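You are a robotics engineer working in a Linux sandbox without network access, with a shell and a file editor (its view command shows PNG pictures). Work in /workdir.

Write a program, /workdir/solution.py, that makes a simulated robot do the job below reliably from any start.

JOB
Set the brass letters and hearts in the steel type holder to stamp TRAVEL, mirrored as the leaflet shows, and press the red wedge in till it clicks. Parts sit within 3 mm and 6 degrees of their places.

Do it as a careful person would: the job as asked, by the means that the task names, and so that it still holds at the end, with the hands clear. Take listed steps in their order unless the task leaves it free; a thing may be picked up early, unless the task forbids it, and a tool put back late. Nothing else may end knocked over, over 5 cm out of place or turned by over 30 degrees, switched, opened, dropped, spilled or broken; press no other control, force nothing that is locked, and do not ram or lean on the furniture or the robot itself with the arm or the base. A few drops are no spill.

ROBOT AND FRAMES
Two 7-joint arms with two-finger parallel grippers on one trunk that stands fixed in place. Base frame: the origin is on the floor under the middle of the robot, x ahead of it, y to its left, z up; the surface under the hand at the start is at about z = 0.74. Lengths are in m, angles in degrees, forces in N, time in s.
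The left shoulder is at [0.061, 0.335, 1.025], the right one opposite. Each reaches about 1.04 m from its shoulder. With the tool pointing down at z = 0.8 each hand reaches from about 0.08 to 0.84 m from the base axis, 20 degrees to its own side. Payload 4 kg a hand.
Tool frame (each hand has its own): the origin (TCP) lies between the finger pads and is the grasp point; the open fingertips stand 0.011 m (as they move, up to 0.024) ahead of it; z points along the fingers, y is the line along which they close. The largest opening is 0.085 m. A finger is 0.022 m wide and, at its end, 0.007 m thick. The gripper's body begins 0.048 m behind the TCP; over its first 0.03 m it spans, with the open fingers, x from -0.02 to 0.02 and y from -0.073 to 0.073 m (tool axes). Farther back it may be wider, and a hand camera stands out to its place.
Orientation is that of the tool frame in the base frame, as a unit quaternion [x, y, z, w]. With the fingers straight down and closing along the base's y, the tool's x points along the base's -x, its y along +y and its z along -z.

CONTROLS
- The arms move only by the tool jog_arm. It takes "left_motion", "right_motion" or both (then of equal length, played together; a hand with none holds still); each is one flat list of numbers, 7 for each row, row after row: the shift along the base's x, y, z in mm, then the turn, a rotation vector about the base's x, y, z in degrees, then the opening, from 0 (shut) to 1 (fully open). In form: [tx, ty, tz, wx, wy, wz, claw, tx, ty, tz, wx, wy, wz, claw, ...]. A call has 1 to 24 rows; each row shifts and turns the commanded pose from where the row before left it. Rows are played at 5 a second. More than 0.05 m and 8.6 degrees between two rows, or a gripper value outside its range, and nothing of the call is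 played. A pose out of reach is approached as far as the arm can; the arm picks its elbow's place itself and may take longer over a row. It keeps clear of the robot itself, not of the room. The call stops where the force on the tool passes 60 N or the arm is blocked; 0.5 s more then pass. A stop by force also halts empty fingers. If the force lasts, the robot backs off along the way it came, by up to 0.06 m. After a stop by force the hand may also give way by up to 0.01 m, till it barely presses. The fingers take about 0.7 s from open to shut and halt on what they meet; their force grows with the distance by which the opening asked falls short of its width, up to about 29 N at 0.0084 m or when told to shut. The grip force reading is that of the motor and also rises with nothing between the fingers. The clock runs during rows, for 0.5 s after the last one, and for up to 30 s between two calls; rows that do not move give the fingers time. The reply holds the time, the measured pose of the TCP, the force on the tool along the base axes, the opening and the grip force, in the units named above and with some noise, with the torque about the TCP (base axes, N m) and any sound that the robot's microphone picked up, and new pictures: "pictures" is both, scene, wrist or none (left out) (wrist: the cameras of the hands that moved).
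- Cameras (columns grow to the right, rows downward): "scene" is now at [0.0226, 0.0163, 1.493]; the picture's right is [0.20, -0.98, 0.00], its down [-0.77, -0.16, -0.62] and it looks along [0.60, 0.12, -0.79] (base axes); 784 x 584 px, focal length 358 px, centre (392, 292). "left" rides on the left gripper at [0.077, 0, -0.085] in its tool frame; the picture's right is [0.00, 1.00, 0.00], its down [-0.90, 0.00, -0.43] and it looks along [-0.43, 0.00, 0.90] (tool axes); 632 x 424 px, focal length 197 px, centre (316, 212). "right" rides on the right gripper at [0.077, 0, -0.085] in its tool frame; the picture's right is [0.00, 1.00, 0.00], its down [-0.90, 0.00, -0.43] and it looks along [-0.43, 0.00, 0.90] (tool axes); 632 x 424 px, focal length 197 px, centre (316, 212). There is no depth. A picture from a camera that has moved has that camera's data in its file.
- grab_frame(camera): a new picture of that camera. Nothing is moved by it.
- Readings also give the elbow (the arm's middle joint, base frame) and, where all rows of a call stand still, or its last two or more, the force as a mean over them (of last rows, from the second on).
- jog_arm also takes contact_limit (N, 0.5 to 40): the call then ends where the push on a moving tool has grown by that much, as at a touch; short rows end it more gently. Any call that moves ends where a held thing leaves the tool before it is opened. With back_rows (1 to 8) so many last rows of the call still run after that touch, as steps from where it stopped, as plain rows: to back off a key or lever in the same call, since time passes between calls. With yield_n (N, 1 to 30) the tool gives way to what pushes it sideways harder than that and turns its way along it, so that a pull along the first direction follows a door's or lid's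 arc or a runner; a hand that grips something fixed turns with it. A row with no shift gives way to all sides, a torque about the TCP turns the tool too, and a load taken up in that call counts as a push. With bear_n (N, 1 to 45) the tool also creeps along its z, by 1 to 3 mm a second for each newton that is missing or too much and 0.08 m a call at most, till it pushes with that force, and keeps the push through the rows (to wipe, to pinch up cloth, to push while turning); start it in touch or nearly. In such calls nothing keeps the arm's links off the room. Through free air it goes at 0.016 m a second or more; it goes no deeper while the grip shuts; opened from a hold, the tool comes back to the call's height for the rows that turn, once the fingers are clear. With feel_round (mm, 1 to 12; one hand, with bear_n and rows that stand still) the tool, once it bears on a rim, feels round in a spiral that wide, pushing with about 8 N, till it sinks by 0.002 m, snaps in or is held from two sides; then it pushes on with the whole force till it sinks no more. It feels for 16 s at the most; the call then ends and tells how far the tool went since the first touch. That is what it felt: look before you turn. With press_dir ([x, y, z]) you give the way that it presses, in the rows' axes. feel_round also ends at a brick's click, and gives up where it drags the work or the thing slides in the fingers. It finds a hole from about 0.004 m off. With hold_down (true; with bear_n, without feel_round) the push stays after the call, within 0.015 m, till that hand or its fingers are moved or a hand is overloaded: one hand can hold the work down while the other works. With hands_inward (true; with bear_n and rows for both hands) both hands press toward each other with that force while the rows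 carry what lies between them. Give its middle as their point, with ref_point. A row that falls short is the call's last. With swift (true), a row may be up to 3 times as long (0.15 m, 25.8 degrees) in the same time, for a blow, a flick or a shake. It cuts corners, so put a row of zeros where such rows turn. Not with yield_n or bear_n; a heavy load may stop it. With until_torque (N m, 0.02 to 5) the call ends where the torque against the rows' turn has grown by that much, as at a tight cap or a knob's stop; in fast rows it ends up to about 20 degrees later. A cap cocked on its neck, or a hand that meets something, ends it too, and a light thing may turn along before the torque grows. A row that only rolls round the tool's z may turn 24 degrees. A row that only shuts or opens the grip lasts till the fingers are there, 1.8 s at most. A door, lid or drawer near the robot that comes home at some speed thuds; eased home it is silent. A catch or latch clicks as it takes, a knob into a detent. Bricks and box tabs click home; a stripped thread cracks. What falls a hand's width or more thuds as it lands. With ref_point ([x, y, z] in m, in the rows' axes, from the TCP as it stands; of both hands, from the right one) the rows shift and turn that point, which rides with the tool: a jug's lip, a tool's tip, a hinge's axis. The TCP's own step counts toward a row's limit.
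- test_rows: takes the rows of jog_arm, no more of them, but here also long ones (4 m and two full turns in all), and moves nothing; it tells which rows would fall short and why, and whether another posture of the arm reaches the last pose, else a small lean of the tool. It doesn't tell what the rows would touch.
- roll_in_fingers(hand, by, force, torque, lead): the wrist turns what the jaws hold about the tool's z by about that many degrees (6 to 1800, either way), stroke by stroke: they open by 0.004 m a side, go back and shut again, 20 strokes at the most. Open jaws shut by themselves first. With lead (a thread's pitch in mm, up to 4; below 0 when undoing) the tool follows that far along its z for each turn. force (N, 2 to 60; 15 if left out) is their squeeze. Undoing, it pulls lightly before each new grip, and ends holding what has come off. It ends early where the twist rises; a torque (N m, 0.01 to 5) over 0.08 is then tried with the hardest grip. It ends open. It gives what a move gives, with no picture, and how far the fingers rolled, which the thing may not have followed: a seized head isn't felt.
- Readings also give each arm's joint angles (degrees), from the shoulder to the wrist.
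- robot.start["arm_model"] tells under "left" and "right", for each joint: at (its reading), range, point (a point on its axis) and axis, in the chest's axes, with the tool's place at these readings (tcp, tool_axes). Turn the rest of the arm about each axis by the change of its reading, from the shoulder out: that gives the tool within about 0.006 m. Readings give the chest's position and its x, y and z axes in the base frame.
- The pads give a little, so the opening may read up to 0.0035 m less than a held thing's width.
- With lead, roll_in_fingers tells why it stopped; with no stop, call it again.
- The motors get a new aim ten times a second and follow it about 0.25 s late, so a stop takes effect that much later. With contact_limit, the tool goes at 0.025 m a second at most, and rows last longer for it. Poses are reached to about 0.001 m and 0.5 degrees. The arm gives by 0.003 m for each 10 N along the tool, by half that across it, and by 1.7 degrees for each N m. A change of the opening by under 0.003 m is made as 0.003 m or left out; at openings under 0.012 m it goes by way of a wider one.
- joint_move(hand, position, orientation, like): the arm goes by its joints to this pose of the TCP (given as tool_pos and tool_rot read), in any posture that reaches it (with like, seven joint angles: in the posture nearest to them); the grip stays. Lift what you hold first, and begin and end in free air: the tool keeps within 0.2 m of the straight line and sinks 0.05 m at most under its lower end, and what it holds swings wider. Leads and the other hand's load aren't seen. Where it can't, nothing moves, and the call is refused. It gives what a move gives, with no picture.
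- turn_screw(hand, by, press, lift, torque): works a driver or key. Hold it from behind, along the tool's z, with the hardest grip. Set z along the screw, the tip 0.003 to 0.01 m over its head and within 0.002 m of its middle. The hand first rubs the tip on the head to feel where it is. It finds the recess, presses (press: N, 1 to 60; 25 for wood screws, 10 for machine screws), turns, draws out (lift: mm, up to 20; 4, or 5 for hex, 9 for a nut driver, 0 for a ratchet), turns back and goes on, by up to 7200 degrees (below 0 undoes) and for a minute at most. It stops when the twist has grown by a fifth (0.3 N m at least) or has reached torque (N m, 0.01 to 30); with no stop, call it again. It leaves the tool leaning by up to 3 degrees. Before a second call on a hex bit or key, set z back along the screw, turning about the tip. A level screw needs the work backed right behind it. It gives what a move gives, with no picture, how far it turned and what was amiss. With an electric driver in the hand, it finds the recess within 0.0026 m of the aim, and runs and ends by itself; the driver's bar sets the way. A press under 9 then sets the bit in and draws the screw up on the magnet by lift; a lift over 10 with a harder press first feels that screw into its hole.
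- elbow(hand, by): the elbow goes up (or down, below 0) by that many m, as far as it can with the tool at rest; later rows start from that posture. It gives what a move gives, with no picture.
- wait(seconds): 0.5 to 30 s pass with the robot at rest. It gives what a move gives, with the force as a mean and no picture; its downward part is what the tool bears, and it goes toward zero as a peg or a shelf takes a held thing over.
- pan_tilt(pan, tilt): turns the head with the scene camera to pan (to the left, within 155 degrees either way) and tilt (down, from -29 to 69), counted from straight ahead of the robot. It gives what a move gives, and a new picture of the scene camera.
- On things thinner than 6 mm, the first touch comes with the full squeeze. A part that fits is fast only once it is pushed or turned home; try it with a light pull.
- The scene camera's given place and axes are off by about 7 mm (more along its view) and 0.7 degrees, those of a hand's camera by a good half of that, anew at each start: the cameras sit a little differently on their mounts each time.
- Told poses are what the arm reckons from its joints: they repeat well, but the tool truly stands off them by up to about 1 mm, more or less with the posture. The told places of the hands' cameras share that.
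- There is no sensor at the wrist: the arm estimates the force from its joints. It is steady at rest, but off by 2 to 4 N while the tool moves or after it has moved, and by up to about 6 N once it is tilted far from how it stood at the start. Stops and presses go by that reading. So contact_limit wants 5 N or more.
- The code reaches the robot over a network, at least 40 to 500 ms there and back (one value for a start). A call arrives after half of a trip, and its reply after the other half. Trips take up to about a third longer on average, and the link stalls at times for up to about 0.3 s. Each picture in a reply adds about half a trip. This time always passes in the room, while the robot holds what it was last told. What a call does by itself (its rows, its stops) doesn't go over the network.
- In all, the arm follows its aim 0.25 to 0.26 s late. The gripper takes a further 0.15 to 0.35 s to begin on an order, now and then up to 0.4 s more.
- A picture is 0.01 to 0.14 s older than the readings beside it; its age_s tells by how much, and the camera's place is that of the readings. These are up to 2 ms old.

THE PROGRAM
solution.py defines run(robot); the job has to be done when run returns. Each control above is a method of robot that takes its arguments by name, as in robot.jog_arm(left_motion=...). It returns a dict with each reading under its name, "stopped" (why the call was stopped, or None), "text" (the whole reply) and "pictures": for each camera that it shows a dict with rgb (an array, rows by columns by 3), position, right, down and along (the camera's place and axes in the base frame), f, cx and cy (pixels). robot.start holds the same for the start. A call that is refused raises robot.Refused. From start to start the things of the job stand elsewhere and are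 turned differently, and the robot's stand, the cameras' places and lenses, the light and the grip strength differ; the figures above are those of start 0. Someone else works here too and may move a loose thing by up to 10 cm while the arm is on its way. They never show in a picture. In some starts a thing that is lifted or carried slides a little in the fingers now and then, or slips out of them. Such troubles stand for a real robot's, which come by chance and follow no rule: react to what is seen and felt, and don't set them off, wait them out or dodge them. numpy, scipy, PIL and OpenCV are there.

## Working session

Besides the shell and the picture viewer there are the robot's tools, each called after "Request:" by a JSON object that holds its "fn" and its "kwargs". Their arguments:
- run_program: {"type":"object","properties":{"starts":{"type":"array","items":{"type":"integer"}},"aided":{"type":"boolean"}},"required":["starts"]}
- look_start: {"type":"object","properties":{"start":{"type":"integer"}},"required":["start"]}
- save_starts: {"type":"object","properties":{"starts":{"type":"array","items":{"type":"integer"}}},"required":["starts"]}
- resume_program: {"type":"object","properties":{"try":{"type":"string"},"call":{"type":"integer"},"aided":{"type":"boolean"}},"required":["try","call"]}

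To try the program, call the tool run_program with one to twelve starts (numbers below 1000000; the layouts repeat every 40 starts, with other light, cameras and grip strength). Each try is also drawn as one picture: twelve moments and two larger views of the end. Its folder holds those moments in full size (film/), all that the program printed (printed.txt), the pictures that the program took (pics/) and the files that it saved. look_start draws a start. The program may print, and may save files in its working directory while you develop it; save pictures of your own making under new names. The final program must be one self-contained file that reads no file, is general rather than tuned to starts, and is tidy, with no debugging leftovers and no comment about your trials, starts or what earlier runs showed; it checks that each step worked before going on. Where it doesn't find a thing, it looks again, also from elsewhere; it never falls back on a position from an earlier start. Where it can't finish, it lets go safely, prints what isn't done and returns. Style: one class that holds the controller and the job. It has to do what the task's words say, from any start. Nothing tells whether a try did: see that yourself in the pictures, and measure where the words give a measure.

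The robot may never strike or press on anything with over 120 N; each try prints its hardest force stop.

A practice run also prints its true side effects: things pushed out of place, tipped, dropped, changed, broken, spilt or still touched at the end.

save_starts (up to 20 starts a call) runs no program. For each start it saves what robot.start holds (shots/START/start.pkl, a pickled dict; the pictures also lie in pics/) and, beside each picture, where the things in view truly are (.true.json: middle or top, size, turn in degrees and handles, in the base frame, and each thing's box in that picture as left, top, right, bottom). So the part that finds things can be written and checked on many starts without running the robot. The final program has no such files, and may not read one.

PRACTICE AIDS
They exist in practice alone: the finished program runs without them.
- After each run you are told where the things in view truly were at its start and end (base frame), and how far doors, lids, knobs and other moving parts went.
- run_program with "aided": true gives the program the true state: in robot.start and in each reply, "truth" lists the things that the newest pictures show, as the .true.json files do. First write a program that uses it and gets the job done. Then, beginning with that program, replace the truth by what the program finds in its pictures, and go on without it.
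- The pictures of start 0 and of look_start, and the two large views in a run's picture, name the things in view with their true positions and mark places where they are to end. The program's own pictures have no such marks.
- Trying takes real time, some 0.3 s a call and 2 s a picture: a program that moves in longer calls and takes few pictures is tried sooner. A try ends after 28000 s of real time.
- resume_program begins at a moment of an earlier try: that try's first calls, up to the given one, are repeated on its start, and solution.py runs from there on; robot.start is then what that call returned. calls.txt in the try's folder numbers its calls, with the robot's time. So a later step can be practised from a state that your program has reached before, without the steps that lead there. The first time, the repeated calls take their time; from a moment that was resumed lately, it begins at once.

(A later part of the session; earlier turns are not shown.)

```bash
cd /workdir; cat src/40_vision.py
```

```text
    # ---------------------------------------------------------------- pictures

    def develop(self, camera, picture):
        """A picture with its camera's corrected place, its colours balanced on the table, and colour masks."""
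        rgb = picture["rgb"].astype(np.float32)
        view = SimpleNamespace(camera=camera, focal=picture["f"], centre=np.array([picture["cx"], picture["cy"]]) - 0.5,
                               told=(np.array(picture["position"]),
                                     np.array([picture[name] for name in ("right", "down", "along")]).T),
                               rows=len(rgb) if camera == "scene" else FREE_ROWS)
        self.place_camera(view, self.mount[camera])
        sample = rgb[:view.rows:4, ::4].reshape(-1, 3) + 1
        sample = sample[sample.sum(1) > np.median(sample.sum(1))]
        view.rgb = rgb / np.median(sample / sample.mean(1, keepdims=True), axis=0).astype(np.float32)
        red, green, blue = cv2.split(cv2.GaussianBlur(view.rgb, (0, 0), 0.6))
        view.gold = red + green - 1.2 * blue
        view.shade = np.log(red + green + blue + 30)
        rosy, yellow = (red - green) / (red + green + 20), (green - blue) / (green + blue + 15)
        view.redness = rosy - 0.7 * np.maximum(yellow, 0)
        view.brassiness = yellow - 0.6 * np.maximum(rosy - 0.15, 0)
        return view

    def place_camera(self, view, mount):
        position, axes = view.told
        view.position, view.axes = position + axes @ mount[:3] * MM, axes @ self.rotation(mount[3:])

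    @staticmethod
    def project(view, points):
        local = (points - view.position) @ view.axes
        return view.centre + view.focal * local[..., :2] / np.maximum(local[..., 2:], 1e-3)

    @staticmethod
    def cast(view, pixels, height):
        """The points at a height that show at these pixels."""
        flat = (np.asarray(pixels, float) - view.centre) / view.focal
        rays = np.concatenate([flat, np.ones_like(flat[..., :1])], -1) @ view.axes.T
        return view.position + rays * (height - view.position[2]) / np.minimum(rays[..., 2:], -0.05)

    def in_sight(self, view, points, margin=2):
        pixels = self.project(view, points)
        return np.all((pixels > margin) & (pixels < np.array([view.rgb.shape[1], view.rows]) - 1 - margin), -1)

    @staticmethod
    def lattice(pose, half, step):
        """Points in the xy plane of a pose, as an array with y down its rows and x along its columns."""
        x, y = (step * np.arange(-round(extent / step), round(extent / step) + 1) for extent in half)
        return pose[0] + x[None, :, None] * pose[1][:, 0] + y[:, None, None] * pose[1][:, 1]

    def flatten(self, view, image, points):
        pixels = self.project(view, points).astype(np.float32)
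        return cv2.remap(image.astype(np.float32), pixels, None, cv2.INTER_LINEAR, borderMode=cv2.BORDER_REPLICATE)

    def paint(self, view, mask, box, value=1):
        centre, axes, size = box
        corners = self.project(view, centre + (CORNERS * size) @ axes.T)
        cv2.fillConvexPoly(mask, cv2.convexHull(np.round(corners).astype(np.int32)), value)

    def covered(self, view):
        """The mask of what the known parts fill in a picture."""
        mask = np.zeros(view.shade.shape, np.uint8)
        margin = (10 if view.camera == "scene" else 2) * MM
        for part in self.parts:
            if part.axes is not None and self.in_sight(view, part.centre, -40):
                self.paint(view, mask, (part.centre, part.axes, self.size_of(part.kind) + margin))
        return mask

    def blobs(self, view, mask, height=None):
        """The patches of a mask, large enough for a part, that no known part explains; each with its place."""
        found = []
        kernel = np.ones((3, 3), np.uint8)
        mask = cv2.morphologyEx(mask.astype(np.uint8), cv2.MORPH_CLOSE, kernel) & ~self.covered(view)
        mask = cv2.morphologyEx(mask[:view.rows], cv2.MORPH_OPEN, kernel)
        for outline in cv2.findContours(mask, cv2.RETR_EXTERNAL, cv2.CHAIN_APPROX_SIMPLE)[0]:
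            hull = cv2.convexHull(outline)[:, 0]
            centre = self.cast(view, (hull.min(0) + hull.max(0)) / 2, height or self.table + TYPE_HEIGHT / 2)
            ray = centre - view.position
            scale = (ray @ view.axes[:, 2]) ** 3 / np.linalg.norm(ray) / view.focal ** 2
            size = np.sqrt(max(scale, 0) * (cv2.contourArea(hull) + cv2.arcLength(hull, True) / 2))
            if size > 11 * MM:
                whole = hull.min() > 0 and np.all(hull.max(0) < np.array(mask.shape[::-1]) - 1)
                found.append(SimpleNamespace(hull=hull, centre=centre, size=size, whole=whole))
        return found

    # ---------------------------------------------------------------- reading the types

    @staticmethod
    def size_of(kind):
        if kind == "wedge":
            return WEDGE_SIZE
        return np.array([TYPES[kind][0] * MM if kind else TYPE_DEPTH, TYPE_DEPTH, TYPE_HEIGHT])

    @staticmethod
    def new_part(kind, centre, axes=None, view=None, match=0.0):
        """A part as seen in a view. Without axes it is only a lead, and without a kind some thing of brass."""
        return SimpleNamespace(kind=kind, centre=centre, axes=axes, view=view, match=match, visits=0)

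    def sign(self, kind, points, blur):
        """The brightness of a type's sign at points of its face."""
        if kind not in self.signs:
            outlines = [np.array([pair.split(",") for pair in text.split()], np.int32) + 150
                        for text in TYPES[kind][1].split("/")]
            self.signs[kind] = cv2.resize(cv2.fillPoly(np.zeros((300, 300), np.float32), outlines, 1.0),
                                          (100, 100), interpolation=cv2.INTER_AREA)
        image = cv2.GaussianBlur(self.signs[kind], (0, 0), blur / (0.3 * MM))
        return ndimage.map_coordinates(image, (points[:, 1::-1].T / (0.1 * MM) + 149) / 3, order=1)

    def make_stencils(self):
        """Every sign at every turn, on a disc of points a millimetre apart, ready for correlation."""
        square = self.lattice((np.zeros(3), np.eye(3)), (12 * MM, 12 * MM), MM)
        disc = np.linalg.norm(square, axis=-1) < 12.3 * MM
        turns = np.arange(0, 360, 7.5)
        turned = np.array([square[disc] @ self.turn(UP, angle) for angle in turns])
        windows = np.all(np.abs(turned[..., :2]) < (7.2 * MM, 9.8 * MM), -1).astype(np.float32)
        signs = np.array([self.sign(kind, turned.reshape(-1, 3), 0.8 * MM).reshape(windows.shape) for kind in TYPES])
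        signs = (signs - (signs * windows).sum(-1, keepdims=True) / windows.sum(-1, keepdims=True)) * windows
        signs /= np.linalg.norm(signs, axis=-1, keepdims=True)
        return SimpleNamespace(disc=disc, turns=turns, windows=windows, signs=signs.reshape(-1, disc.sum()))

    def refine(self, pose, frame, slack, misfit, **options):
        """Moves a pose to the least misfit. slack: how far it may go along and about the frame's axes (mm, degrees)."""
        slack = np.asarray(slack, float)

        def moved(free):
            change = np.zeros(6)
            change[slack > 0] = free
            return pose[0] + frame @ change[:3] * MM, self.rotation(frame @ change[3:]) @ pose[1]

        fit = least_squares(lambda free: np.append(misfit(*moved(free)), 0.03 * free / slack[slack > 0]),
                            np.zeros(np.count_nonzero(slack)), ftol=1e-4, max_nfev=25, **options)
        return *moved(fit.x), fit.cost

    def fit_face(self, view, kind, face, frame, slack):
        """The type whose sign lies best on the picture, starting from a pose of its face."""
        points = self.lattice((np.zeros(3), np.eye(3)), self.size_of(kind)[:2] / 2 - 1.1 * MM, 0.5 * MM).reshape(-1, 3)
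        wanted = self.sign(kind, points, 0.85 * ((face[0] - view.position) @ view.axes[:, 2]) / view.focal)
        wanted = self.unit(wanted - wanted.mean())

        def misfit(centre, axes):
            seen = ndimage.map_coordinates(view.gold, self.project(view, centre + points @ axes.T).T[::-1], float, 1)
            return self.unit(seen - seen.mean()) - wanted

        centre, axes, cost = self.refine(face, frame, slack, misfit)
        shade = self.flatten(view, view.shade, (centre + points @ axes.T)[None])[0]
        contrast = shade[wanted > 0.6 * wanted.max()].mean() - shade[wanted < 0.6 * wanted.min()].mean()
        return self.new_part(kind, centre - axes[:, 2] * TYPE_HEIGHT / 2, axes, view, (1 - cost) * (contrast > 0.38))

    def read_plane(self, view, plane, half):
        """The types whose faces show in the xy plane of a pose, within half of its origin."""
        stencils = self.stencils
        points = self.lattice(plane, np.asarray(half) + 12 * MM, MM)
        gold = cv2.GaussianBlur(self.flatten(view, view.gold, points), (0, 0), 0.5)
        inside = ndimage.minimum_filter(self.in_sight(view, points), 15)[12:-12, 12:-12]
        spots = points[12:-12, 12:-12][inside]
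        patches = np.lib.stride_tricks.sliding_window_view(gold, stencils.disc.shape)[inside][:, stencils.disc]
        patches = patches - patches.mean(1, keepdims=True)
        count = stencils.windows.sum(1)
        spread = patches ** 2 @ stencils.windows.T - (patches @ stencils.windows.T) ** 2 / count
        scores = (patches @ stencils.signs.T).reshape(len(spots), len(TYPES), len(stencils.turns))
        scores /= np.sqrt(np.maximum(spread, 0) + 100 * count)[:, None]
        found = []
        best = scores.max(2)
        while best.size and best.max() > 0.7:
            distances = np.linalg.norm(spots - spots[best.max(1).argmax()], axis=1)
            near = distances < 6 * MM
            fits = []
            for index in np.argsort(-best[near].max(0))[:3]:
                spot = np.where(near, best[:, index], -1).argmax()
                axes = plane[1] @ self.turn(UP, stencils.turns[scores[spot, index].argmax()])
                fits.append(self.fit_face(view, list(TYPES)[index], (spots[spot], axes), plane[1], ON_A_PLANE))
            part, rival = sorted(fits, key=lambda fit: -fit.match)[:2]
            rim = part.centre + (CORNERS[1::2] * self.size_of(part.kind)) @ part.axes.T
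            if part.match > 0.88 and 1 - rival.match > 1.5 * (1 - part.match) and self.in_sight(view, rim).all():
                found.append(part)
                near = distances < 12 * MM
            best[near] = 0
        return found

    def readable(self, view, point):
        ray = point - view.position
        return np.linalg.norm(ray) < 0.28 and self.unit(ray)[2] < -0.58 and self.in_sight(view, point)

    def read_types(self, view, leads=()):
        """The types that stand upright on the table in a hand's picture: at brass patches, and at the leads."""
        areas = []
        for blob in self.blobs(view, view.brassiness > BRASS):
            outline = self.cast(view, blob.hull, self.table + TYPE_HEIGHT)
            if blob.size < 0.08:
                areas.append(((outline.min(0) + outline.max(0)) / 2, np.ptp(outline, axis=0)[:2] / 2 + 10 * MM))
        areas += [(np.array([*lead[:2], self.table + TYPE_HEIGHT]), (14 * MM, 14 * MM)) for lead in leads]
        found = []
        for middle, half in areas:
            known = half[0] < 15 * MM and any(np.linalg.norm((part.centre - middle)[:2]) < 14 * MM for part in found)
            if self.readable(view, middle) and not known:
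                found += self.read_plane(view, (middle, np.eye(3)), half)
        found.sort(key=lambda part: -part.match)
        return [part for index, part in enumerate(found)
                if all(np.linalg.norm(part.centre - better.centre) > 14 * MM for better in found[:index])]

    def marking(self, view, side, size):
        """How strongly the middle of a type's side is patterned both ways: a sign is, a nick or an edge isn't."""
        shade = self.flatten(view, view.shade, self.lattice(side, size / 2 - 3.5 * MM, MM))
        return np.linalg.svd(np.reshape(np.gradient(shade), (2, -1)), compute_uv=False)[1]

    def face_type(self, box, outlines):
        """The type in a box's place, with its face on the side that is most marked."""
        size, sides = self.size_of(box.kind), []
        for order, sign in itertools.product(([0, 1, 2], [1, 2, 0], [2, 0, 1]), (1, -1)):
            axes = box.axes[:, order] * (1, sign, sign)
            side = (box.centre + axes[:, 2] * size[order[2]] / 2, axes)
            marks = [self.marking(outline.view, side, size[order[:2]]) for outline in outlines
                     if axes[:, 2] @ self.unit(outline.view.position - side[0]) > 0.3]
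            sides.append((np.mean(marks or 0), axes))
        axes = max(sides, key=lambda side: side[0])[1]
        fits = [self.fit_outline(outlines, box.kind, (box.centre, axes @ self.turn(UP, angle))) for angle in (0, 90)]
        return max(fits, key=lambda fit: fit.match)

    # ---------------------------------------------------------------- outlines

    def shape_of(self, kind):
        """The corners of a part in its own axes."""
        corners = CORNERS * self.size_of(kind)
        if kind != "wedge":
            return corners
        return np.vstack([corners[1::2], corners[::2] + WEDGE_TAPER * UP, corners[::2] * (WEDGE_TIP / WEDGE_SIZE[0], 1, 1)])

    def outline(self, view, kind, near):
        """How far the unexplained red or brass patch nearest to a point reaches each way, and what may hide it."""
        colour, level = (view.redness, RED) if kind == "wedge" else (view.brassiness, BRASS)
        blobs = [blob for blob in self.blobs(view, colour > level, near[2]) if blob.whole and blob.size < 45 * MM]
        blob = min(blobs, key=lambda blob: np.linalg.norm(blob.centre - near), default=None)
        if blob is None or np.linalg.norm(blob.centre - near) > 26 * MM:
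            return None
        covered = self.covered(view)
        own = cv2.dilate(cv2.fillConvexPoly(np.zeros_like(covered), blob.hull, 1), None) & ~covered
        low, high = np.maximum(blob.hull.min(0) - 3, 0), blob.hull.max(0) + 4
        patch = cv2.resize((colour * own)[low[1]:high[1], low[0]:high[0]], None, fx=4, fy=4)
        hull = (cv2.convexHull(cv2.findNonZero((patch > level).astype(np.uint8)))[:, 0] - 1.5) / 4 + low
        rim = np.zeros_like(covered)
        for box in self.holder_boxes():
            self.paint(view, rim, (box[0] + UP * box[2][2] / 2, box[1], box[2] * (1, 1, 0)))
        mouth = np.append(CHANNEL_MOUTH - 3 * MM, 0)
        self.paint(view, rim, (self.holder[0] + UP * HOLDER_SIZE[2], self.holder[1], mouth), 0)
        return SimpleNamespace(view=view, reach=(hull @ RAYS.T).max(0), hides=np.array([covered, covered | rim]))

    def fit_outline(self, outlines, kind, pose, slack=ON_A_PLANE):
        """The part that best fills its outlines. Its match is minus the misfit in pixels."""
        shape = self.shape_of(kind) * (1 - 1.1 * MM / self.size_of(kind))  # blur rounds the corners off

        def misfit(centre, axes):
            corners = centre + shape @ axes.T
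            low = (corners[:, 2] < self.table + HOLDER_SIZE[2] - 2 * MM).astype(int)
            errors = []
            for outline in outlines:
                pixels = self.project(outline.view, corners)
                columns, rows = np.clip(pixels + 0.5, 0, np.array(outline.hides.shape[:0:-1]) - 1).astype(int).T
                reach = pixels @ RAYS.T
                shown = outline.hides[low, rows, columns][reach.argmax(0)] == 0
                excess = reach.max(0) - outline.reach
                excess -= np.clip(excess @ shown / max(shown.sum(), 1), -1.0, 0.3)
                errors.append(np.where(shown | (excess < 0), excess, 0.1 * excess))
            return np.concatenate(errors)

        centre, axes, cost = self.refine(pose, np.eye(3), slack, misfit, loss="soft_l1")
        part = self.new_part(kind, centre, axes, outlines[-1].view, -np.sqrt(2 * cost / len(RAYS) / len(outlines)))
        part.misfits = np.abs(misfit(centre, axes)).reshape(len(outlines), -1).mean(1)
        return part

    def fit_lying(self, outlines, kind, centre):
        """Of all the ways that a part can lie, the one that fits its outlines best: flat on the table, if that fits."""
        rests = [np.eye(3), self.turn((0, 1, 0), 90), self.turn((1, 0, 0), 90)]
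        rests += [self.turn((1, 0, 0), 180)] if kind == "wedge" else []
        fits = []
        for rest in rests:
            start = np.array([*centre[:2], self.table - (self.shape_of(kind) @ rest[2]).min()])
            turns = range(0, 360 if kind == "wedge" and abs(rest[2, 2]) < 0.5 else 180, 45)
            fits += [self.fit_outline(outlines, kind, (start, self.turn(UP, angle) @ rest)) for angle in turns]
        best = max(fits, key=lambda fit: fit.match)
        raised = self.over_holder(centre, 0)
        if len(outlines) > 2 and (raised or best.match < -0.6):
            starts = [(best.centre + 10 * MM * raised * UP, lean @ fit.axes)
                      for fit, lean in zip(fits, itertools.cycle(self.rotation([(0, 0, 0), (35, 0, 0), (0, 35, 0)])))]
            free = max((self.fit_outline(outlines, kind, start, ANY_WAY) for start in starts), key=lambda fit: fit.match)
            best = self.laid_flat(free) if raised or free.match > 0.7 * best.match else best
        return best

    def fit_part(self, outlines, kind, centre):
        """The part that the outlines show, leaving out those that glare has spoilt; or None."""
        part = self.fit_lying(outlines, kind, centre)
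        sound = list(itertools.compress(outlines, part.misfits < max(1.0, 2.2 * np.median(part.misfits))))
        if len(sound) < len(outlines):
            part = self.fit_lying(sound, kind, centre)
        if len(sound) < 3 or part.match < -1.7:
            return None
        return part if kind == "wedge" or np.abs(part.axes[2]).max() < 0.99 else self.face_type(part, sound)

    def laid_flat(self, part):
        """The part, set level where it hardly leans, and on the table where it is that near."""
        index = np.abs(part.axes[2]).argmax()
        normal = part.axes[:, index] * np.sign(part.axes[2, index])
        if normal[2] > 0.99:
            part.axes = Rotation.from_rotvec(np.cross(normal, UP)).as_matrix() @ part.axes
            resting = self.table + self.size_of(part.kind)[index] / 2
            part.centre[2] = resting if part.centre[2] < resting + 3.5 * MM else part.centre[2]
        return part

    def carve(self, views, kind, centre):
        """For a part that lies askew: the upright box round the space that the views agree it fills; or None."""
        step = 1.5 * MM
        square = self.lattice((np.append(centre[:2], self.table), np.eye(3)), (33 * MM, 33 * MM), step)
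        points = np.concatenate([square + height * UP for height in np.arange(step, 60 * MM, step)])
        ayes = noes = 0
        for view in views:
            colour = cv2.morphologyEx(self.colour_of(view, kind).astype(np.uint8), cv2.MORPH_CLOSE, np.ones((9, 9)))
            coloured, covered = (self.flatten(view, mask, points) > 0.5 for mask in (colour, self.covered(view)))
            ayes += self.in_sight(view, points) & coloured & ~covered
            noes += self.in_sight(view, points) & ~coloured
        taken = np.min([self.beyond(points, box) for box in self.boxes(only_known=True)], 0) < step
        labels, _ = ndimage.label(((ayes >= 3 + noes) & (noes < 2) & ~taken).reshape(-1, *square.shape[:2]))
        filled = points.reshape(-1, 3)[labels.ravel() == 1 + np.bincount(labels.ravel(), minlength=2)[1:].argmax()]
        self.dbg = filled
        if not 0.15 < len(filled) * step ** 3 / np.prod(self.size_of(kind)) < 3:
            return None
        best = None
        for angle in range(0, 90, 5):
            axes = self.turn(UP, angle)
            low, high = np.percentile(filled @ axes, (1, 99), axis=0)
            if best is None or np.prod(high - low + step) < np.prod(best.size):
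                best = self.new_part(kind, axes @ (low + high) / 2, axes, views[-1], -np.inf)
                best.size = high - low + step
        return best

    @staticmethod
    def colour_of(view, kind):
        return view.redness > RED if kind == "wedge" else view.brassiness > BRASS

    # ---------------------------------------------------------------- the holder

    def fit_holder(self, view, guess, span):
        """The holder's pose from the edges of its top, and how clear they are. span: how far to search along and across."""
        step = 0.5 * MM
        rim = np.array([*guess[0][:2], self.table + HOLDER_SIZE[2]])
        points = self.lattice((rim, guess[1]), HOLDER_SIZE[:2] / 2 + span + 12 * MM, step)
        shade = self.flatten(view, view.shade, points)
        coloured = self.flatten(view, (view.brassiness > BRASS) | (view.redness > RED), points) > 0
        usable = ndimage.minimum_filter(self.in_sight(view, points) & ~coloured, 7)
        maps = []
        for across in (0, 1):
            slope = np.abs(ndimage.gaussian_filter(shade, (5, 0.6) if across == 0 else (0.6, 5), (across, 1 - across)))
            maps.append(np.sqrt(np.minimum(slope, 0.12) + 0.002) * usable)
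            maps[-1] -= usable * maps[-1].sum() / max(usable.sum(), 1)
        halves = (HOLDER_SIZE[:2] / 2, CHANNEL_MOUTH / 2)
        sides = [(along, side * y, 0) for x, y in halves for side in (-1, 1) for along in np.arange(4 * MM - x, x, 4 * MM)]
        ends = [(side * x, along, 0) for x, y in halves for side in (-1, 1) for along in np.arange(2 * MM - y, y, 2 * MM)]
        middle = (np.array(shade.shape) - 1) / 2

        def read(images, shifts, angle, order=1):
            total = 0
            for image, edge in zip(images, (ends, sides)):
                places = middle + ((edge @ self.turn(UP, angle).T)[:, :2] + shifts[:, None])[..., ::-1] / step
                total = total + ndimage.map_coordinates(image, np.moveaxis(places, -1, 0), float, order).sum(1)
            return total

        shifts = self.lattice((np.zeros(3), np.eye(3)), span, MM).reshape(-1, 3)[:, :2]
        angles = np.arange(-round(span[1] / (3 * MM)), round(span[1] / (3 * MM)) + 1)
        scores = np.array([read(maps, shifts, angle, 0) for angle in angles])
        turn, shift = np.unravel_index(scores.argmax(), scores.shape)
        start = np.array([*shifts[shift] / MM, angles[turn]])
        best = minimize(lambda change: -read(maps, change[None, :2] * MM, change[2])[0], start, method="Nelder-Mead",
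                        options={"initial_simplex": start + np.vstack([np.zeros(3), 0.5 * np.eye(3)]),
                                 "xatol": 0.02, "fatol": 0.01})
        seen = read([usable.astype(float)] * 2, best.x[None, :2] * MM, best.x[2])[0]
        origin = np.array([*rim[:2], self.table]) + guess[1][:, :2] @ best.x[:2] * MM
        return (origin, self.turn(UP, best.x[2]) @ guess[1]), -best.fun / max(seen, 70)

    # ---------------------------------------------------------------- the scene

    def mark_bare(self, view):
        """Marks in the scene picture the bare top of the job's table, and that of all tables: smooth stretches ahead."""
        slope = sum(ndimage.gaussian_gradient_magnitude(image, 1.0)
                    for image in (view.shade, 2 * view.redness, 2 * view.brassiness))
        regions, count = ndimage.label(ndimage.binary_opening(slope < 0.045))
        hits = []
        for middle, half in ((0.6, (0.2, 0.25)), (0.42, (0.1, 0.7))):
            ahead = self.lattice((np.array([middle, 0.0, self.table]), np.eye(3)), half, 0.01)
            columns, rows = self.project(view, ahead[self.in_sight(view, ahead)]).astype(int).T
            hits.append(np.bincount(regions[rows, columns], minlength=count + 2)[1:])
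        view.bare = ndimage.binary_dilation(regions == 1 + hits[0].argmax(), iterations=2)
        view.extent = cv2.convexHull(cv2.findNonZero(view.bare.astype(np.uint8)))
        view.clear = view.bare | ndimage.binary_dilation(np.isin(regions, 1 + np.flatnonzero(hits[1] > 100)), iterations=2)

    def on_table(self, point):
        """Whether a point lies within the bounds of the bare top of the job's own table."""
        pixel = self.project(self.scene, np.append(point[:2], self.table))
        return cv2.pointPolygonTest(self.scene.extent, pixel.tolist(), True) > -4

    def spot_parts(self, view):
        """Leads to the small brass and red things that a picture shows on the table."""
        level = 0.6 * BRASS if view.camera == "scene" else BRASS
        return [self.new_part(kind, blob.centre, view=view)
                for kind, mask in ((None, view.brassiness > level), ("wedge", view.redness > RED))
                for blob in self.blobs(view, mask) if blob.size < 55 * MM and self.on_table(blob.centre)]

    def spot_holders(self, leads):
        """Poses at which the scene picture shows a dark bar with a brown handle among parts, the likeliest first."""
        view, step = self.scene, 4 * MM
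        points = self.lattice((np.array([0.6, 0.0, self.table + 0.7 * HOLDER_SIZE[2]]), np.eye(3)), (0.35, 0.5), step)
        shade, redness, bare = (self.flatten(view, image, points) for image in (view.shade, view.redness, view.bare))
        company = 1 + sum(np.linalg.norm(points - lead.centre, axis=-1) < 0.3 for lead in leads)
        square = self.lattice((np.zeros(3), np.eye(3)), (0.18, 0.18), step)
        candidates = []
        for angle in range(0, 360, 5):
            local = square @ self.turn(UP, angle)
            beyond = np.max(np.abs(local[..., :2]) - HOLDER_SIZE[:2] / 2, -1)
            handle = np.all(np.abs(local[..., :2] + (HOLDER_SIZE[0] / 2 + 45 * MM, 0)) < (28 * MM, 7 * MM), -1)
            body, around, apart = (np.float32(ring / ring.sum()) for ring in (
                (-12 * MM < beyond) & (beyond < 0), (4 * MM < beyond) & (beyond < 16 * MM),
                (14 * MM < beyond) & (beyond < 40 * MM)))
            darkness = np.maximum(cv2.filter2D(shade, -1, around - body), 0)
            brown = cv2.filter2D(np.clip(redness, 0, 0.15), -1, np.float32(handle / handle.sum()) - body)
            score = darkness * np.maximum(brown + 0.02, 0) * cv2.filter2D(bare, -1, apart) ** 2 * company
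            place = points[np.unravel_index(score.argmax(), score.shape)]
            candidates.append((score.max(), np.array([*place[:2], self.table]), self.turn(UP, angle)))
        poses = []
        for _, place, axes in sorted(candidates, key=lambda candidate: -candidate[0]):
            if all(np.linalg.norm(place - other[0]) > 0.05 for other in poses):
                poses.append((place, axes))
        return poses[:2]

    def bound_heights(self):
        """For each square centimetre of the table, how tall a thing the scene picture leaves room for there."""
        clear = cv2.morphologyEx(self.scene.clear.astype(np.uint8), cv2.MORPH_CLOSE, np.ones((5, 5), np.uint8))
        blocked = np.array([self.flatten(self.scene, clear, self.ground() + height * UP) < 0.5
                            for height in np.arange(0, 0.3, 0.01)])
        before_table = np.cumprod(blocked[0], 1) * (self.ground()[..., 0] < 0.42)
        self.bounds = 0.01 * np.cumprod(blocked, 0).sum(0) * (1 - before_table)
        self.map_heights()

    def ground(self):
        return self.lattice((np.array([MAP_HALF[0], 0.0, self.table]), np.eye(3)), MAP_HALF, 0.01)

    def map_heights(self):
        """Takes the places of the holder and the known parts out of the bounds, and widens what is left."""
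        known = [self.box_of(part) for part in self.parts if part.axes is not None]
        for box in known + self.holder_boxes():
            self.bounds[self.beyond(self.ground(), box) < 18 * MM] = 0
        self.heights = ndimage.gaussian_filter(ndimage.maximum_filter(self.bounds, 3), 0.8)

    def height_at(self, points, heights=None):
        cells = np.array([points[..., 1] + MAP_HALF[1], points[..., 0]]) / 0.01
        return ndimage.map_coordinates(self.heights if heights is None else heights, cells, order=1)
```

```bash
cd /workdir; sed -n 1,300p src/50_plan.py
```

```text
    # ---------------------------------------------------------------- room for the hand

    def box_of(self, part):
        """A part as a box: (centre, axes, size)."""
        if part.axes is None:
            return part.centre, np.eye(3), np.array([28, 28, 24]) * MM
        return part.centre, part.axes, self.size_of(part.kind)

    def holder_boxes(self):
        if self.holder is None:
            return []
        origin, axes = self.holder
        handle = np.array([-HOLDER_SIZE[0] - HANDLE_SIZE[0], 0, HANDLE_SIZE[2]]) / 2
        return [(origin + UP * HOLDER_SIZE[2] / 2, axes, HOLDER_SIZE), (origin + axes @ handle, axes, HANDLE_SIZE)]

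    def boxes(self, but=None, only_known=False):
        return [self.box_of(part) for part in (self.known() if only_known else self.parts) if part is not but] + self.holder_boxes()

    @staticmethod
    def beyond(points, box):
        """How far points lie outside a box; below 0 inside it."""
        centre, axes, size = box
        excess = np.abs((points - centre) @ axes) - size / 2
        return np.linalg.norm(np.maximum(excess, 0), axis=-1) + np.minimum(excess.max(-1), 0)

    def over_holder(self, point, margin=5 * MM):
        low = np.array([*point[:2], self.table + HOLDER_SIZE[2] / 2])
        return any(self.beyond(low, box) < margin for box in self.holder_boxes())

    def crowding(self, pose, gap, boxes):
        """A cost for how near the hand comes to the table and the boxes."""
        spheres = np.array(FINGER + PALM) * MM
        spheres[:len(FINGER), 1] += gap / 2
        spheres = np.vstack([spheres, spheres * (1, -1, 1, 1)])
        points, radii = pose[0] + spheres[:, :3] @ pose[1].T, spheres[:, 3]
        room = [(points[:, 2] - radii).min() - self.table] + [(self.beyond(points, box) - radii).min() for box in boxes]
        return np.sum((np.maximum(3 * MM - np.array(room), 0) / (1.3 * MM)) ** 2)

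    def burden(self, hand, pose):
        """A cost for how awkward a pose is, and how far it takes the hand into what may be tall things."""
        strain = self.strain(hand, pose)
        return strain + 12 * np.log1p(self.intrusion(pose) / (30 * MM)) if np.isfinite(strain) else strain

    def intrusion(self, pose):
        """How deep the hand dips into the room that tall things may fill, summed over its spheres."""
        spheres = np.array(PALM + [(0, 16, 12, 14)]) * MM
        spheres = np.unique(np.vstack([spheres, spheres * (1, -1, 1, 1)]), axis=0)
        around = np.array([(1, 0, -0.5), (-1, 0, -0.5), (0, 1, -0.5), (0, -1, -0.5)])[:, None] * spheres[:, 3:]
        points = pose[0] + spheres[:, :3] @ pose[1].T + around
        depth = self.height_at(points) - np.maximum(points[..., 2] - self.table, 60 * MM)
        return np.maximum(depth, 0).max(0).sum()

    # ---------------------------------------------------------------- getting about

    def park(self, hand):
        """Takes a hand up and out to its own side."""
        if hand not in self.parked:
            side = np.sign(self.arms[hand].shoulder[1])
            position, axes = self.aim[hand]
            back = np.array([min(position[0], 0.45), np.clip(position[1], -0.3, 0.3), max(position[2], self.table + 0.2)])
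            rest = np.array([0.33, 0.52 * side, self.table + 0.26])
            first = (position + UP * max(0.0, self.table + CRUISE - position[2]), axes)
            self.follow(hand, [first, (back, self.tool_axes(self.yaw_and_lean(axes)[0])), (rest, self.tool_axes(70 * side))])
            if self.twisted(hand):
                self.state = self.robot.joint_move(
                    hand=hand, position=self.state[f"{hand}_tool_pos"], orientation=self.state[f"{hand}_tool_rot"],
                    like=self.robot.start[f"{hand}_joint angles"])
                self.aim[hand] = self.pose(hand)
            self.parked.add(hand)

    def twisted(self, hand):
        """Whether the shoulder has swung so far round that it may run into its stop."""
        swing, lift = self.state[f"{hand}_joint angles"][:2]
        return abs(swing) > 130 or lift < -30

    def route(self, hand, waypoints):
        poses, start, roll = [], self.aim[hand], self.state[f"{hand}_joint angles"][6]
        for goal in waypoints:
            if np.linalg.norm(goal[0] - start[0]) > 0.2 * MM or self.angle_between(goal[1], start[1]) > 0.2:
                poses += self.turning_line(hand, start, goal, roll, 30 * MM if self.held else 45 * MM)
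                roll = self.wrap(roll + self.posture(hand, *goal)[2] - self.posture(hand, *start)[2])
            start = goal
        return poses

    def follow(self, hand, waypoints, **options):
        """Goes through the waypoints. Where the wrist runs into its stop, it is turned back for another try."""
        for _ in range(3):
            if self.play(hand, self.route(hand, waypoints), **options):
                return True
            roll = self.state[f"{hand}_joint angles"][6]
            if self.state["stopped"] or abs(roll) < 170:
                break
            position, axes = self.aim[hand]
            position = np.array([*position[:2], max(position[2], self.table + CRUISE)])
            yaw = self.yaw_and_lean(axes)[0] + 100 * np.sign(roll) * self.arms[hand].sense
            self.move(hand, (position, axes))
            self.move(hand, (position, self.tool_axes(yaw)))
            waypoints = waypoints[-2:]
        return False

    def travel(self, hand, goal, **options):
        """Takes a hand to a pose over the tops of the parts, round or over what may be tall."""
        for other in HANDS:
            if other != hand or self.twisted(hand):
                self.park(other)
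        self.parked.discard(hand)
        routes = []
        for height, cost in ((CRUISE, 0), (0.17, 30 * MM)):
            first, last = ((np.array([*pose[0][:2], max(pose[0][2], self.table + height)]), pose[1])
                           for pose in (self.aim[hand], goal))
            open_ground = np.array([np.clip(min(first[0][0], last[0][0]) - 0.08, 0.4, 0.55),
                                    np.clip(last[0][1], -0.15, 0.15), self.table + max(height, 0.11)])
            routes += [([first, last, goal], cost),
                       ([first, (open_ground, first[1]), (open_ground, last[1]), last, goal], cost + 10 * MM)]
        route, _ = min(routes, key=lambda entry: entry[1] + max(map(self.intrusion, self.route(hand, entry[0])), default=0))
        arrived = self.follow(hand, route, rest=2, **options)
        if not arrived and not self.dropped():
            self.unreached.append((hand, goal))
        return arrived

    def settle(self, hand, pose):
        """Takes out what is left of the error after a move."""
        for _ in range(3):
            miss = pose[0] - self.pose(hand)[0]
            if np.linalg.norm(miss[:2]) < 0.3 * MM:
                return
            self.play(hand, [(self.aim[hand][0] + miss, pose[1])], rest=1)

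    # ---------------------------------------------------------------- looking

    def viewpoint(self, hand, points, eyes, near, turning=True):
        """The easiest pose, like the pose near, with the camera at one of the eyes and all the points in its picture."""
        outward = self.unit((np.mean(points, 0) - self.arms[hand].shoulder) * (1, 1, 0))
        attitudes = [near[1]]
        if turning:
            attitudes += [self.tool_axes(yaw, lean * np.cross(outward, UP))
                          for yaw in range(0, 360, 15) for lean in (0, 10, 20, 32)]
        best, least = None, np.inf
        for axes in attitudes:
            for eye, cost in eyes:
                position = eye - axes @ CAMERA_MOUNT
                local = (points - eye) @ axes @ CAMERA_AXES
                slopes = local[:, :2] / np.maximum(local[:, 2:], 1e-3)
                cost += self.angle_between(axes, near[1]) / 60 + self.apart(position, near[0]) / 0.15 + 8 * (1 + axes[2, 2])
                low = position[2] + FINGER_REACH * axes[2, 2] < self.table + 48 * MM
                if cost < least and not low and np.all((slopes > (-1.4, -0.93)) & (slopes < (1.4, 0.04))):
                    depth = self.intrusion((position, axes))
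                    cost += self.strain(hand, (position, axes)) + depth / (4 * MM)
                    if cost < least and depth < 20 * MM:
                        best, least = (position, axes), cost
        return best

    def look(self, hand, points, eyes, near=None, turning=True):
        """A picture of the points from one of the eyes, or None. What it shows of the parts is noted."""
        for _ in range(3):
            pose = self.viewpoint(hand, points, eyes, near or self.aim[hand], turning)
            if pose is None or self.dropped():
                break
            if self.travel(hand, pose, gap=None if self.held else 40 * MM):
                return self.snapshot(hand)
        return None

    def snapshot(self, camera):
        return self.develop(camera, self.robot.grab_frame(camera=camera)["pictures"][camera])

    def eyes_over(self, hand, point, heights=(0.165, 0.19, 0.22)):
        """Places for the camera above a point, each with a cost. After each setback they lie somewhere else."""
        point = point + 0.02 * min(self.setbacks, 3) * self.turn(UP, 137 * self.setbacks)[:, 0]
        inward = self.unit((self.arms[hand].shoulder - point) * (1, 1, 0))
        return [(np.array([*point[:2], self.table + height]) + back * inward, back / 0.05 + (height - heights[0]) / 0.03)
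                for back in (0, 0.04, 0.08, 0.13) for height in heights]

    def look_at(self, hand, point, eyes=None, near=None):
        view = self.look(hand, point + CORNERS * 36 * MM, eyes or self.eyes_over(hand, point), near)
        if view:
            self.note_parts(view)
        return view

    def hand_for(self, point):
        """The hand to look at a point with: the one that is out already, unless the other is much better placed."""
        spans = {hand: self.apart(point, self.arms[hand].shoulder) for hand in HANDS}
        return min(HANDS, key=lambda hand: spans[hand] + 0.12 * (hand in self.parked or spans[hand] > 0.72))

    def shows(self, view, part):
        """Whether a picture has the colour of a part at its place."""
        mask = view.redness > RED if part.kind == "wedge" else view.brassiness > BRASS
        return self.flatten(view, mask, self.lattice((part.centre, np.eye(3)), (7 * MM, 7 * MM), MM)).mean() > 0.2

    def plain(self, view, point):
        """Whether a hand's picture would show a part at this point well."""
        return self.readable(view, point) and self.in_sight(view, point + CORNERS * 26 * MM).all()

    def note(self, parts):
        """Puts newly seen parts on the list, in place of what was there."""
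        self.parts = parts + [old for old in self.parts if all(
            self.apart(old.centre, new.centre) > (22 * MM if old.axes is None else 12 * MM) for new in parts)]
        self.map_heights()

    def note_parts(self, view):
        """Brings the list of parts and leads up to date with a hand's picture."""
        places = [part.centre for part in self.parts if part.kind != "wedge" and not self.over_holder(part.centre)]
        view.read = [part for part in self.read_types(view, places)
                     if self.on_table(part.centre) and not self.over_holder(part.centre)]
        self.note(view.read)
        before = self.parts
        self.parts = [part for part in before
                      if not self.plain(view, part.centre) or part.axes is not None and self.shows(view, part)]
        for lead in self.spot_parts(view):
            if self.plain(view, lead.centre):
                lead.visits = max((old.visits for old in before if old.axes is None
                                   and self.apart(old.centre, lead.centre) < 20 * MM), default=0)
                self.parts = [old for old in self.parts
                              if old.axes is not None or self.apart(old.centre, lead.centre) > 15 * MM] + [lead]
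        self.unsearched = [spot for spot in self.unsearched if not self.plain(view, spot)]

    def survey(self):
        """With the arms out of the way, notes the leads that the scene picture gives."""
        for hand in HANDS:
            self.park(hand)
        self.scene = self.snapshot("scene")
        self.mark_bare(self.scene)
        return self.read_scene()

    def read_scene(self):
        leads = self.spot_parts(self.scene)
        self.parts += [lead for lead in leads if not self.over_holder(lead.centre, 12 * MM)
                       and all(self.apart(lead.centre, part.centre) > 22 * MM for part in self.parts)]
        self.bound_heights()
        return leads + [part for part in self.parts if part.axes is not None]

    def feel_table(self, hand):
        """Finds the table's height with the shut fingertips."""
        spot = self.free_spots(self.holder[0])[0]
        above = (spot + UP * (SHUT_REACH + 14 * MM), self.tool_axes(self.yaw_and_lean(self.aim[hand][1])[0]))
        if self.travel(hand, above, gap=0.0):
            self.shift(hand, -28 * MM * UP, step=2 * MM, contact_limit=6)
            if self.state["stopped"] and abs(self.pose(hand)[0][2] - SHUT_REACH - self.table) > 1.5 * MM:
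                self.table = self.pose(hand)[0][2] - SHUT_REACH
            self.shift(hand, 30 * MM * UP)

    def calibrate(self, hand):
        """Finds how a hand's camera sits on its mount, from views of the same types with the wrist turned round."""
        easy = np.array([0.5, 0.3 * self.arms[hand].shoulder[1], 0.0])
        loose = [part.centre for part in self.parts if part.kind != "wedge" and not self.over_holder(part.centre)]
        views = []
        for target in sorted(loose, key=lambda point: self.apart(point, easy))[:5]:
            yaw = self.yaw_and_lean(self.aim[hand][1])[0]
            sense = self.arms[hand].sense * (1 if self.state[f"{hand}_joint angles"][6] > 0 else -1)
            for turn, aside, height in ((0, 0, 0.165), (90, 0.07, 0.165), (180, 0, 0.23), (180, -0.07, 0.165),
                                        (270, 0, 0.165)):
                near = (target, self.tool_axes(yaw + sense * turn))
                view = self.look_at(hand, target, self.eyes_over(hand, target + aside * near[1][:, 1], (height,)), near)
                if view and view.read:
                    views.append(view)
                    target = min((part.centre for part in view.read), key=lambda point: self.apart(point, target))
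                elif turn == 0:
                    break
            if len(views) >= 4 and self.solve_mount(hand, views):
                self.calibrated.add(hand)
                self.parts = [part for part in self.parts if part.view.camera != hand or part.axes is None]
                for view in views:
                    self.place_camera(view, self.mount[hand])
                    self.note_parts(view)
                return
        raise Unfinished(f"the {hand} camera could not be checked")

    def solve_mount(self, hand, views):
        """Sets the mount that makes the views agree on the places of the types. Tells whether there is one."""
        marks, tracks = [], []
        for view in views:
            self.place_camera(view, self.mount[hand])
            for part in view.read:
                face = part.centre + UP * TYPE_HEIGHT / 2
                same = [index for index, (kind, place) in enumerate(marks)
                        if kind == part.kind and self.apart(place, face) < 28 * MM]
                marks += [] if same else [(part.kind, face)]
                tracks.append((view, self.project(view, face), same[0] if same else len(marks) - 1))

        def misfit(unknowns):
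            errors = []
            for view, pixel, index in tracks:
                self.place_camera(view, unknowns[:6])
                errors += [*(self.cast(view, pixel, marks[index][1][2]) - marks[index][1])[:2] / MM
                           - unknowns[6 + 2 * index:8 + 2 * index]]
            return np.concatenate([errors, unknowns[:6] * (0.03, 0.03, 0.03, 0.4, 0.4, 0.4)])

        fit = least_squares(misfit, np.zeros(6 + 2 * len(marks)), loss="soft_l1", f_scale=0.4)
        sound = len(tracks) - len(marks) >= 5 and np.percentile(np.abs(fit.fun[:-6]), 85) < 0.6
        if sound:
            self.mount[hand] = fit.x[:6]
        return sound

    def ready(self, hand):
        """The hand, once its camera has been checked."""
        if not self.calibrated:
            self.feel_table(hand)
        if hand not in self.calibrated:
            self.calibrate(hand)
        return hand
```

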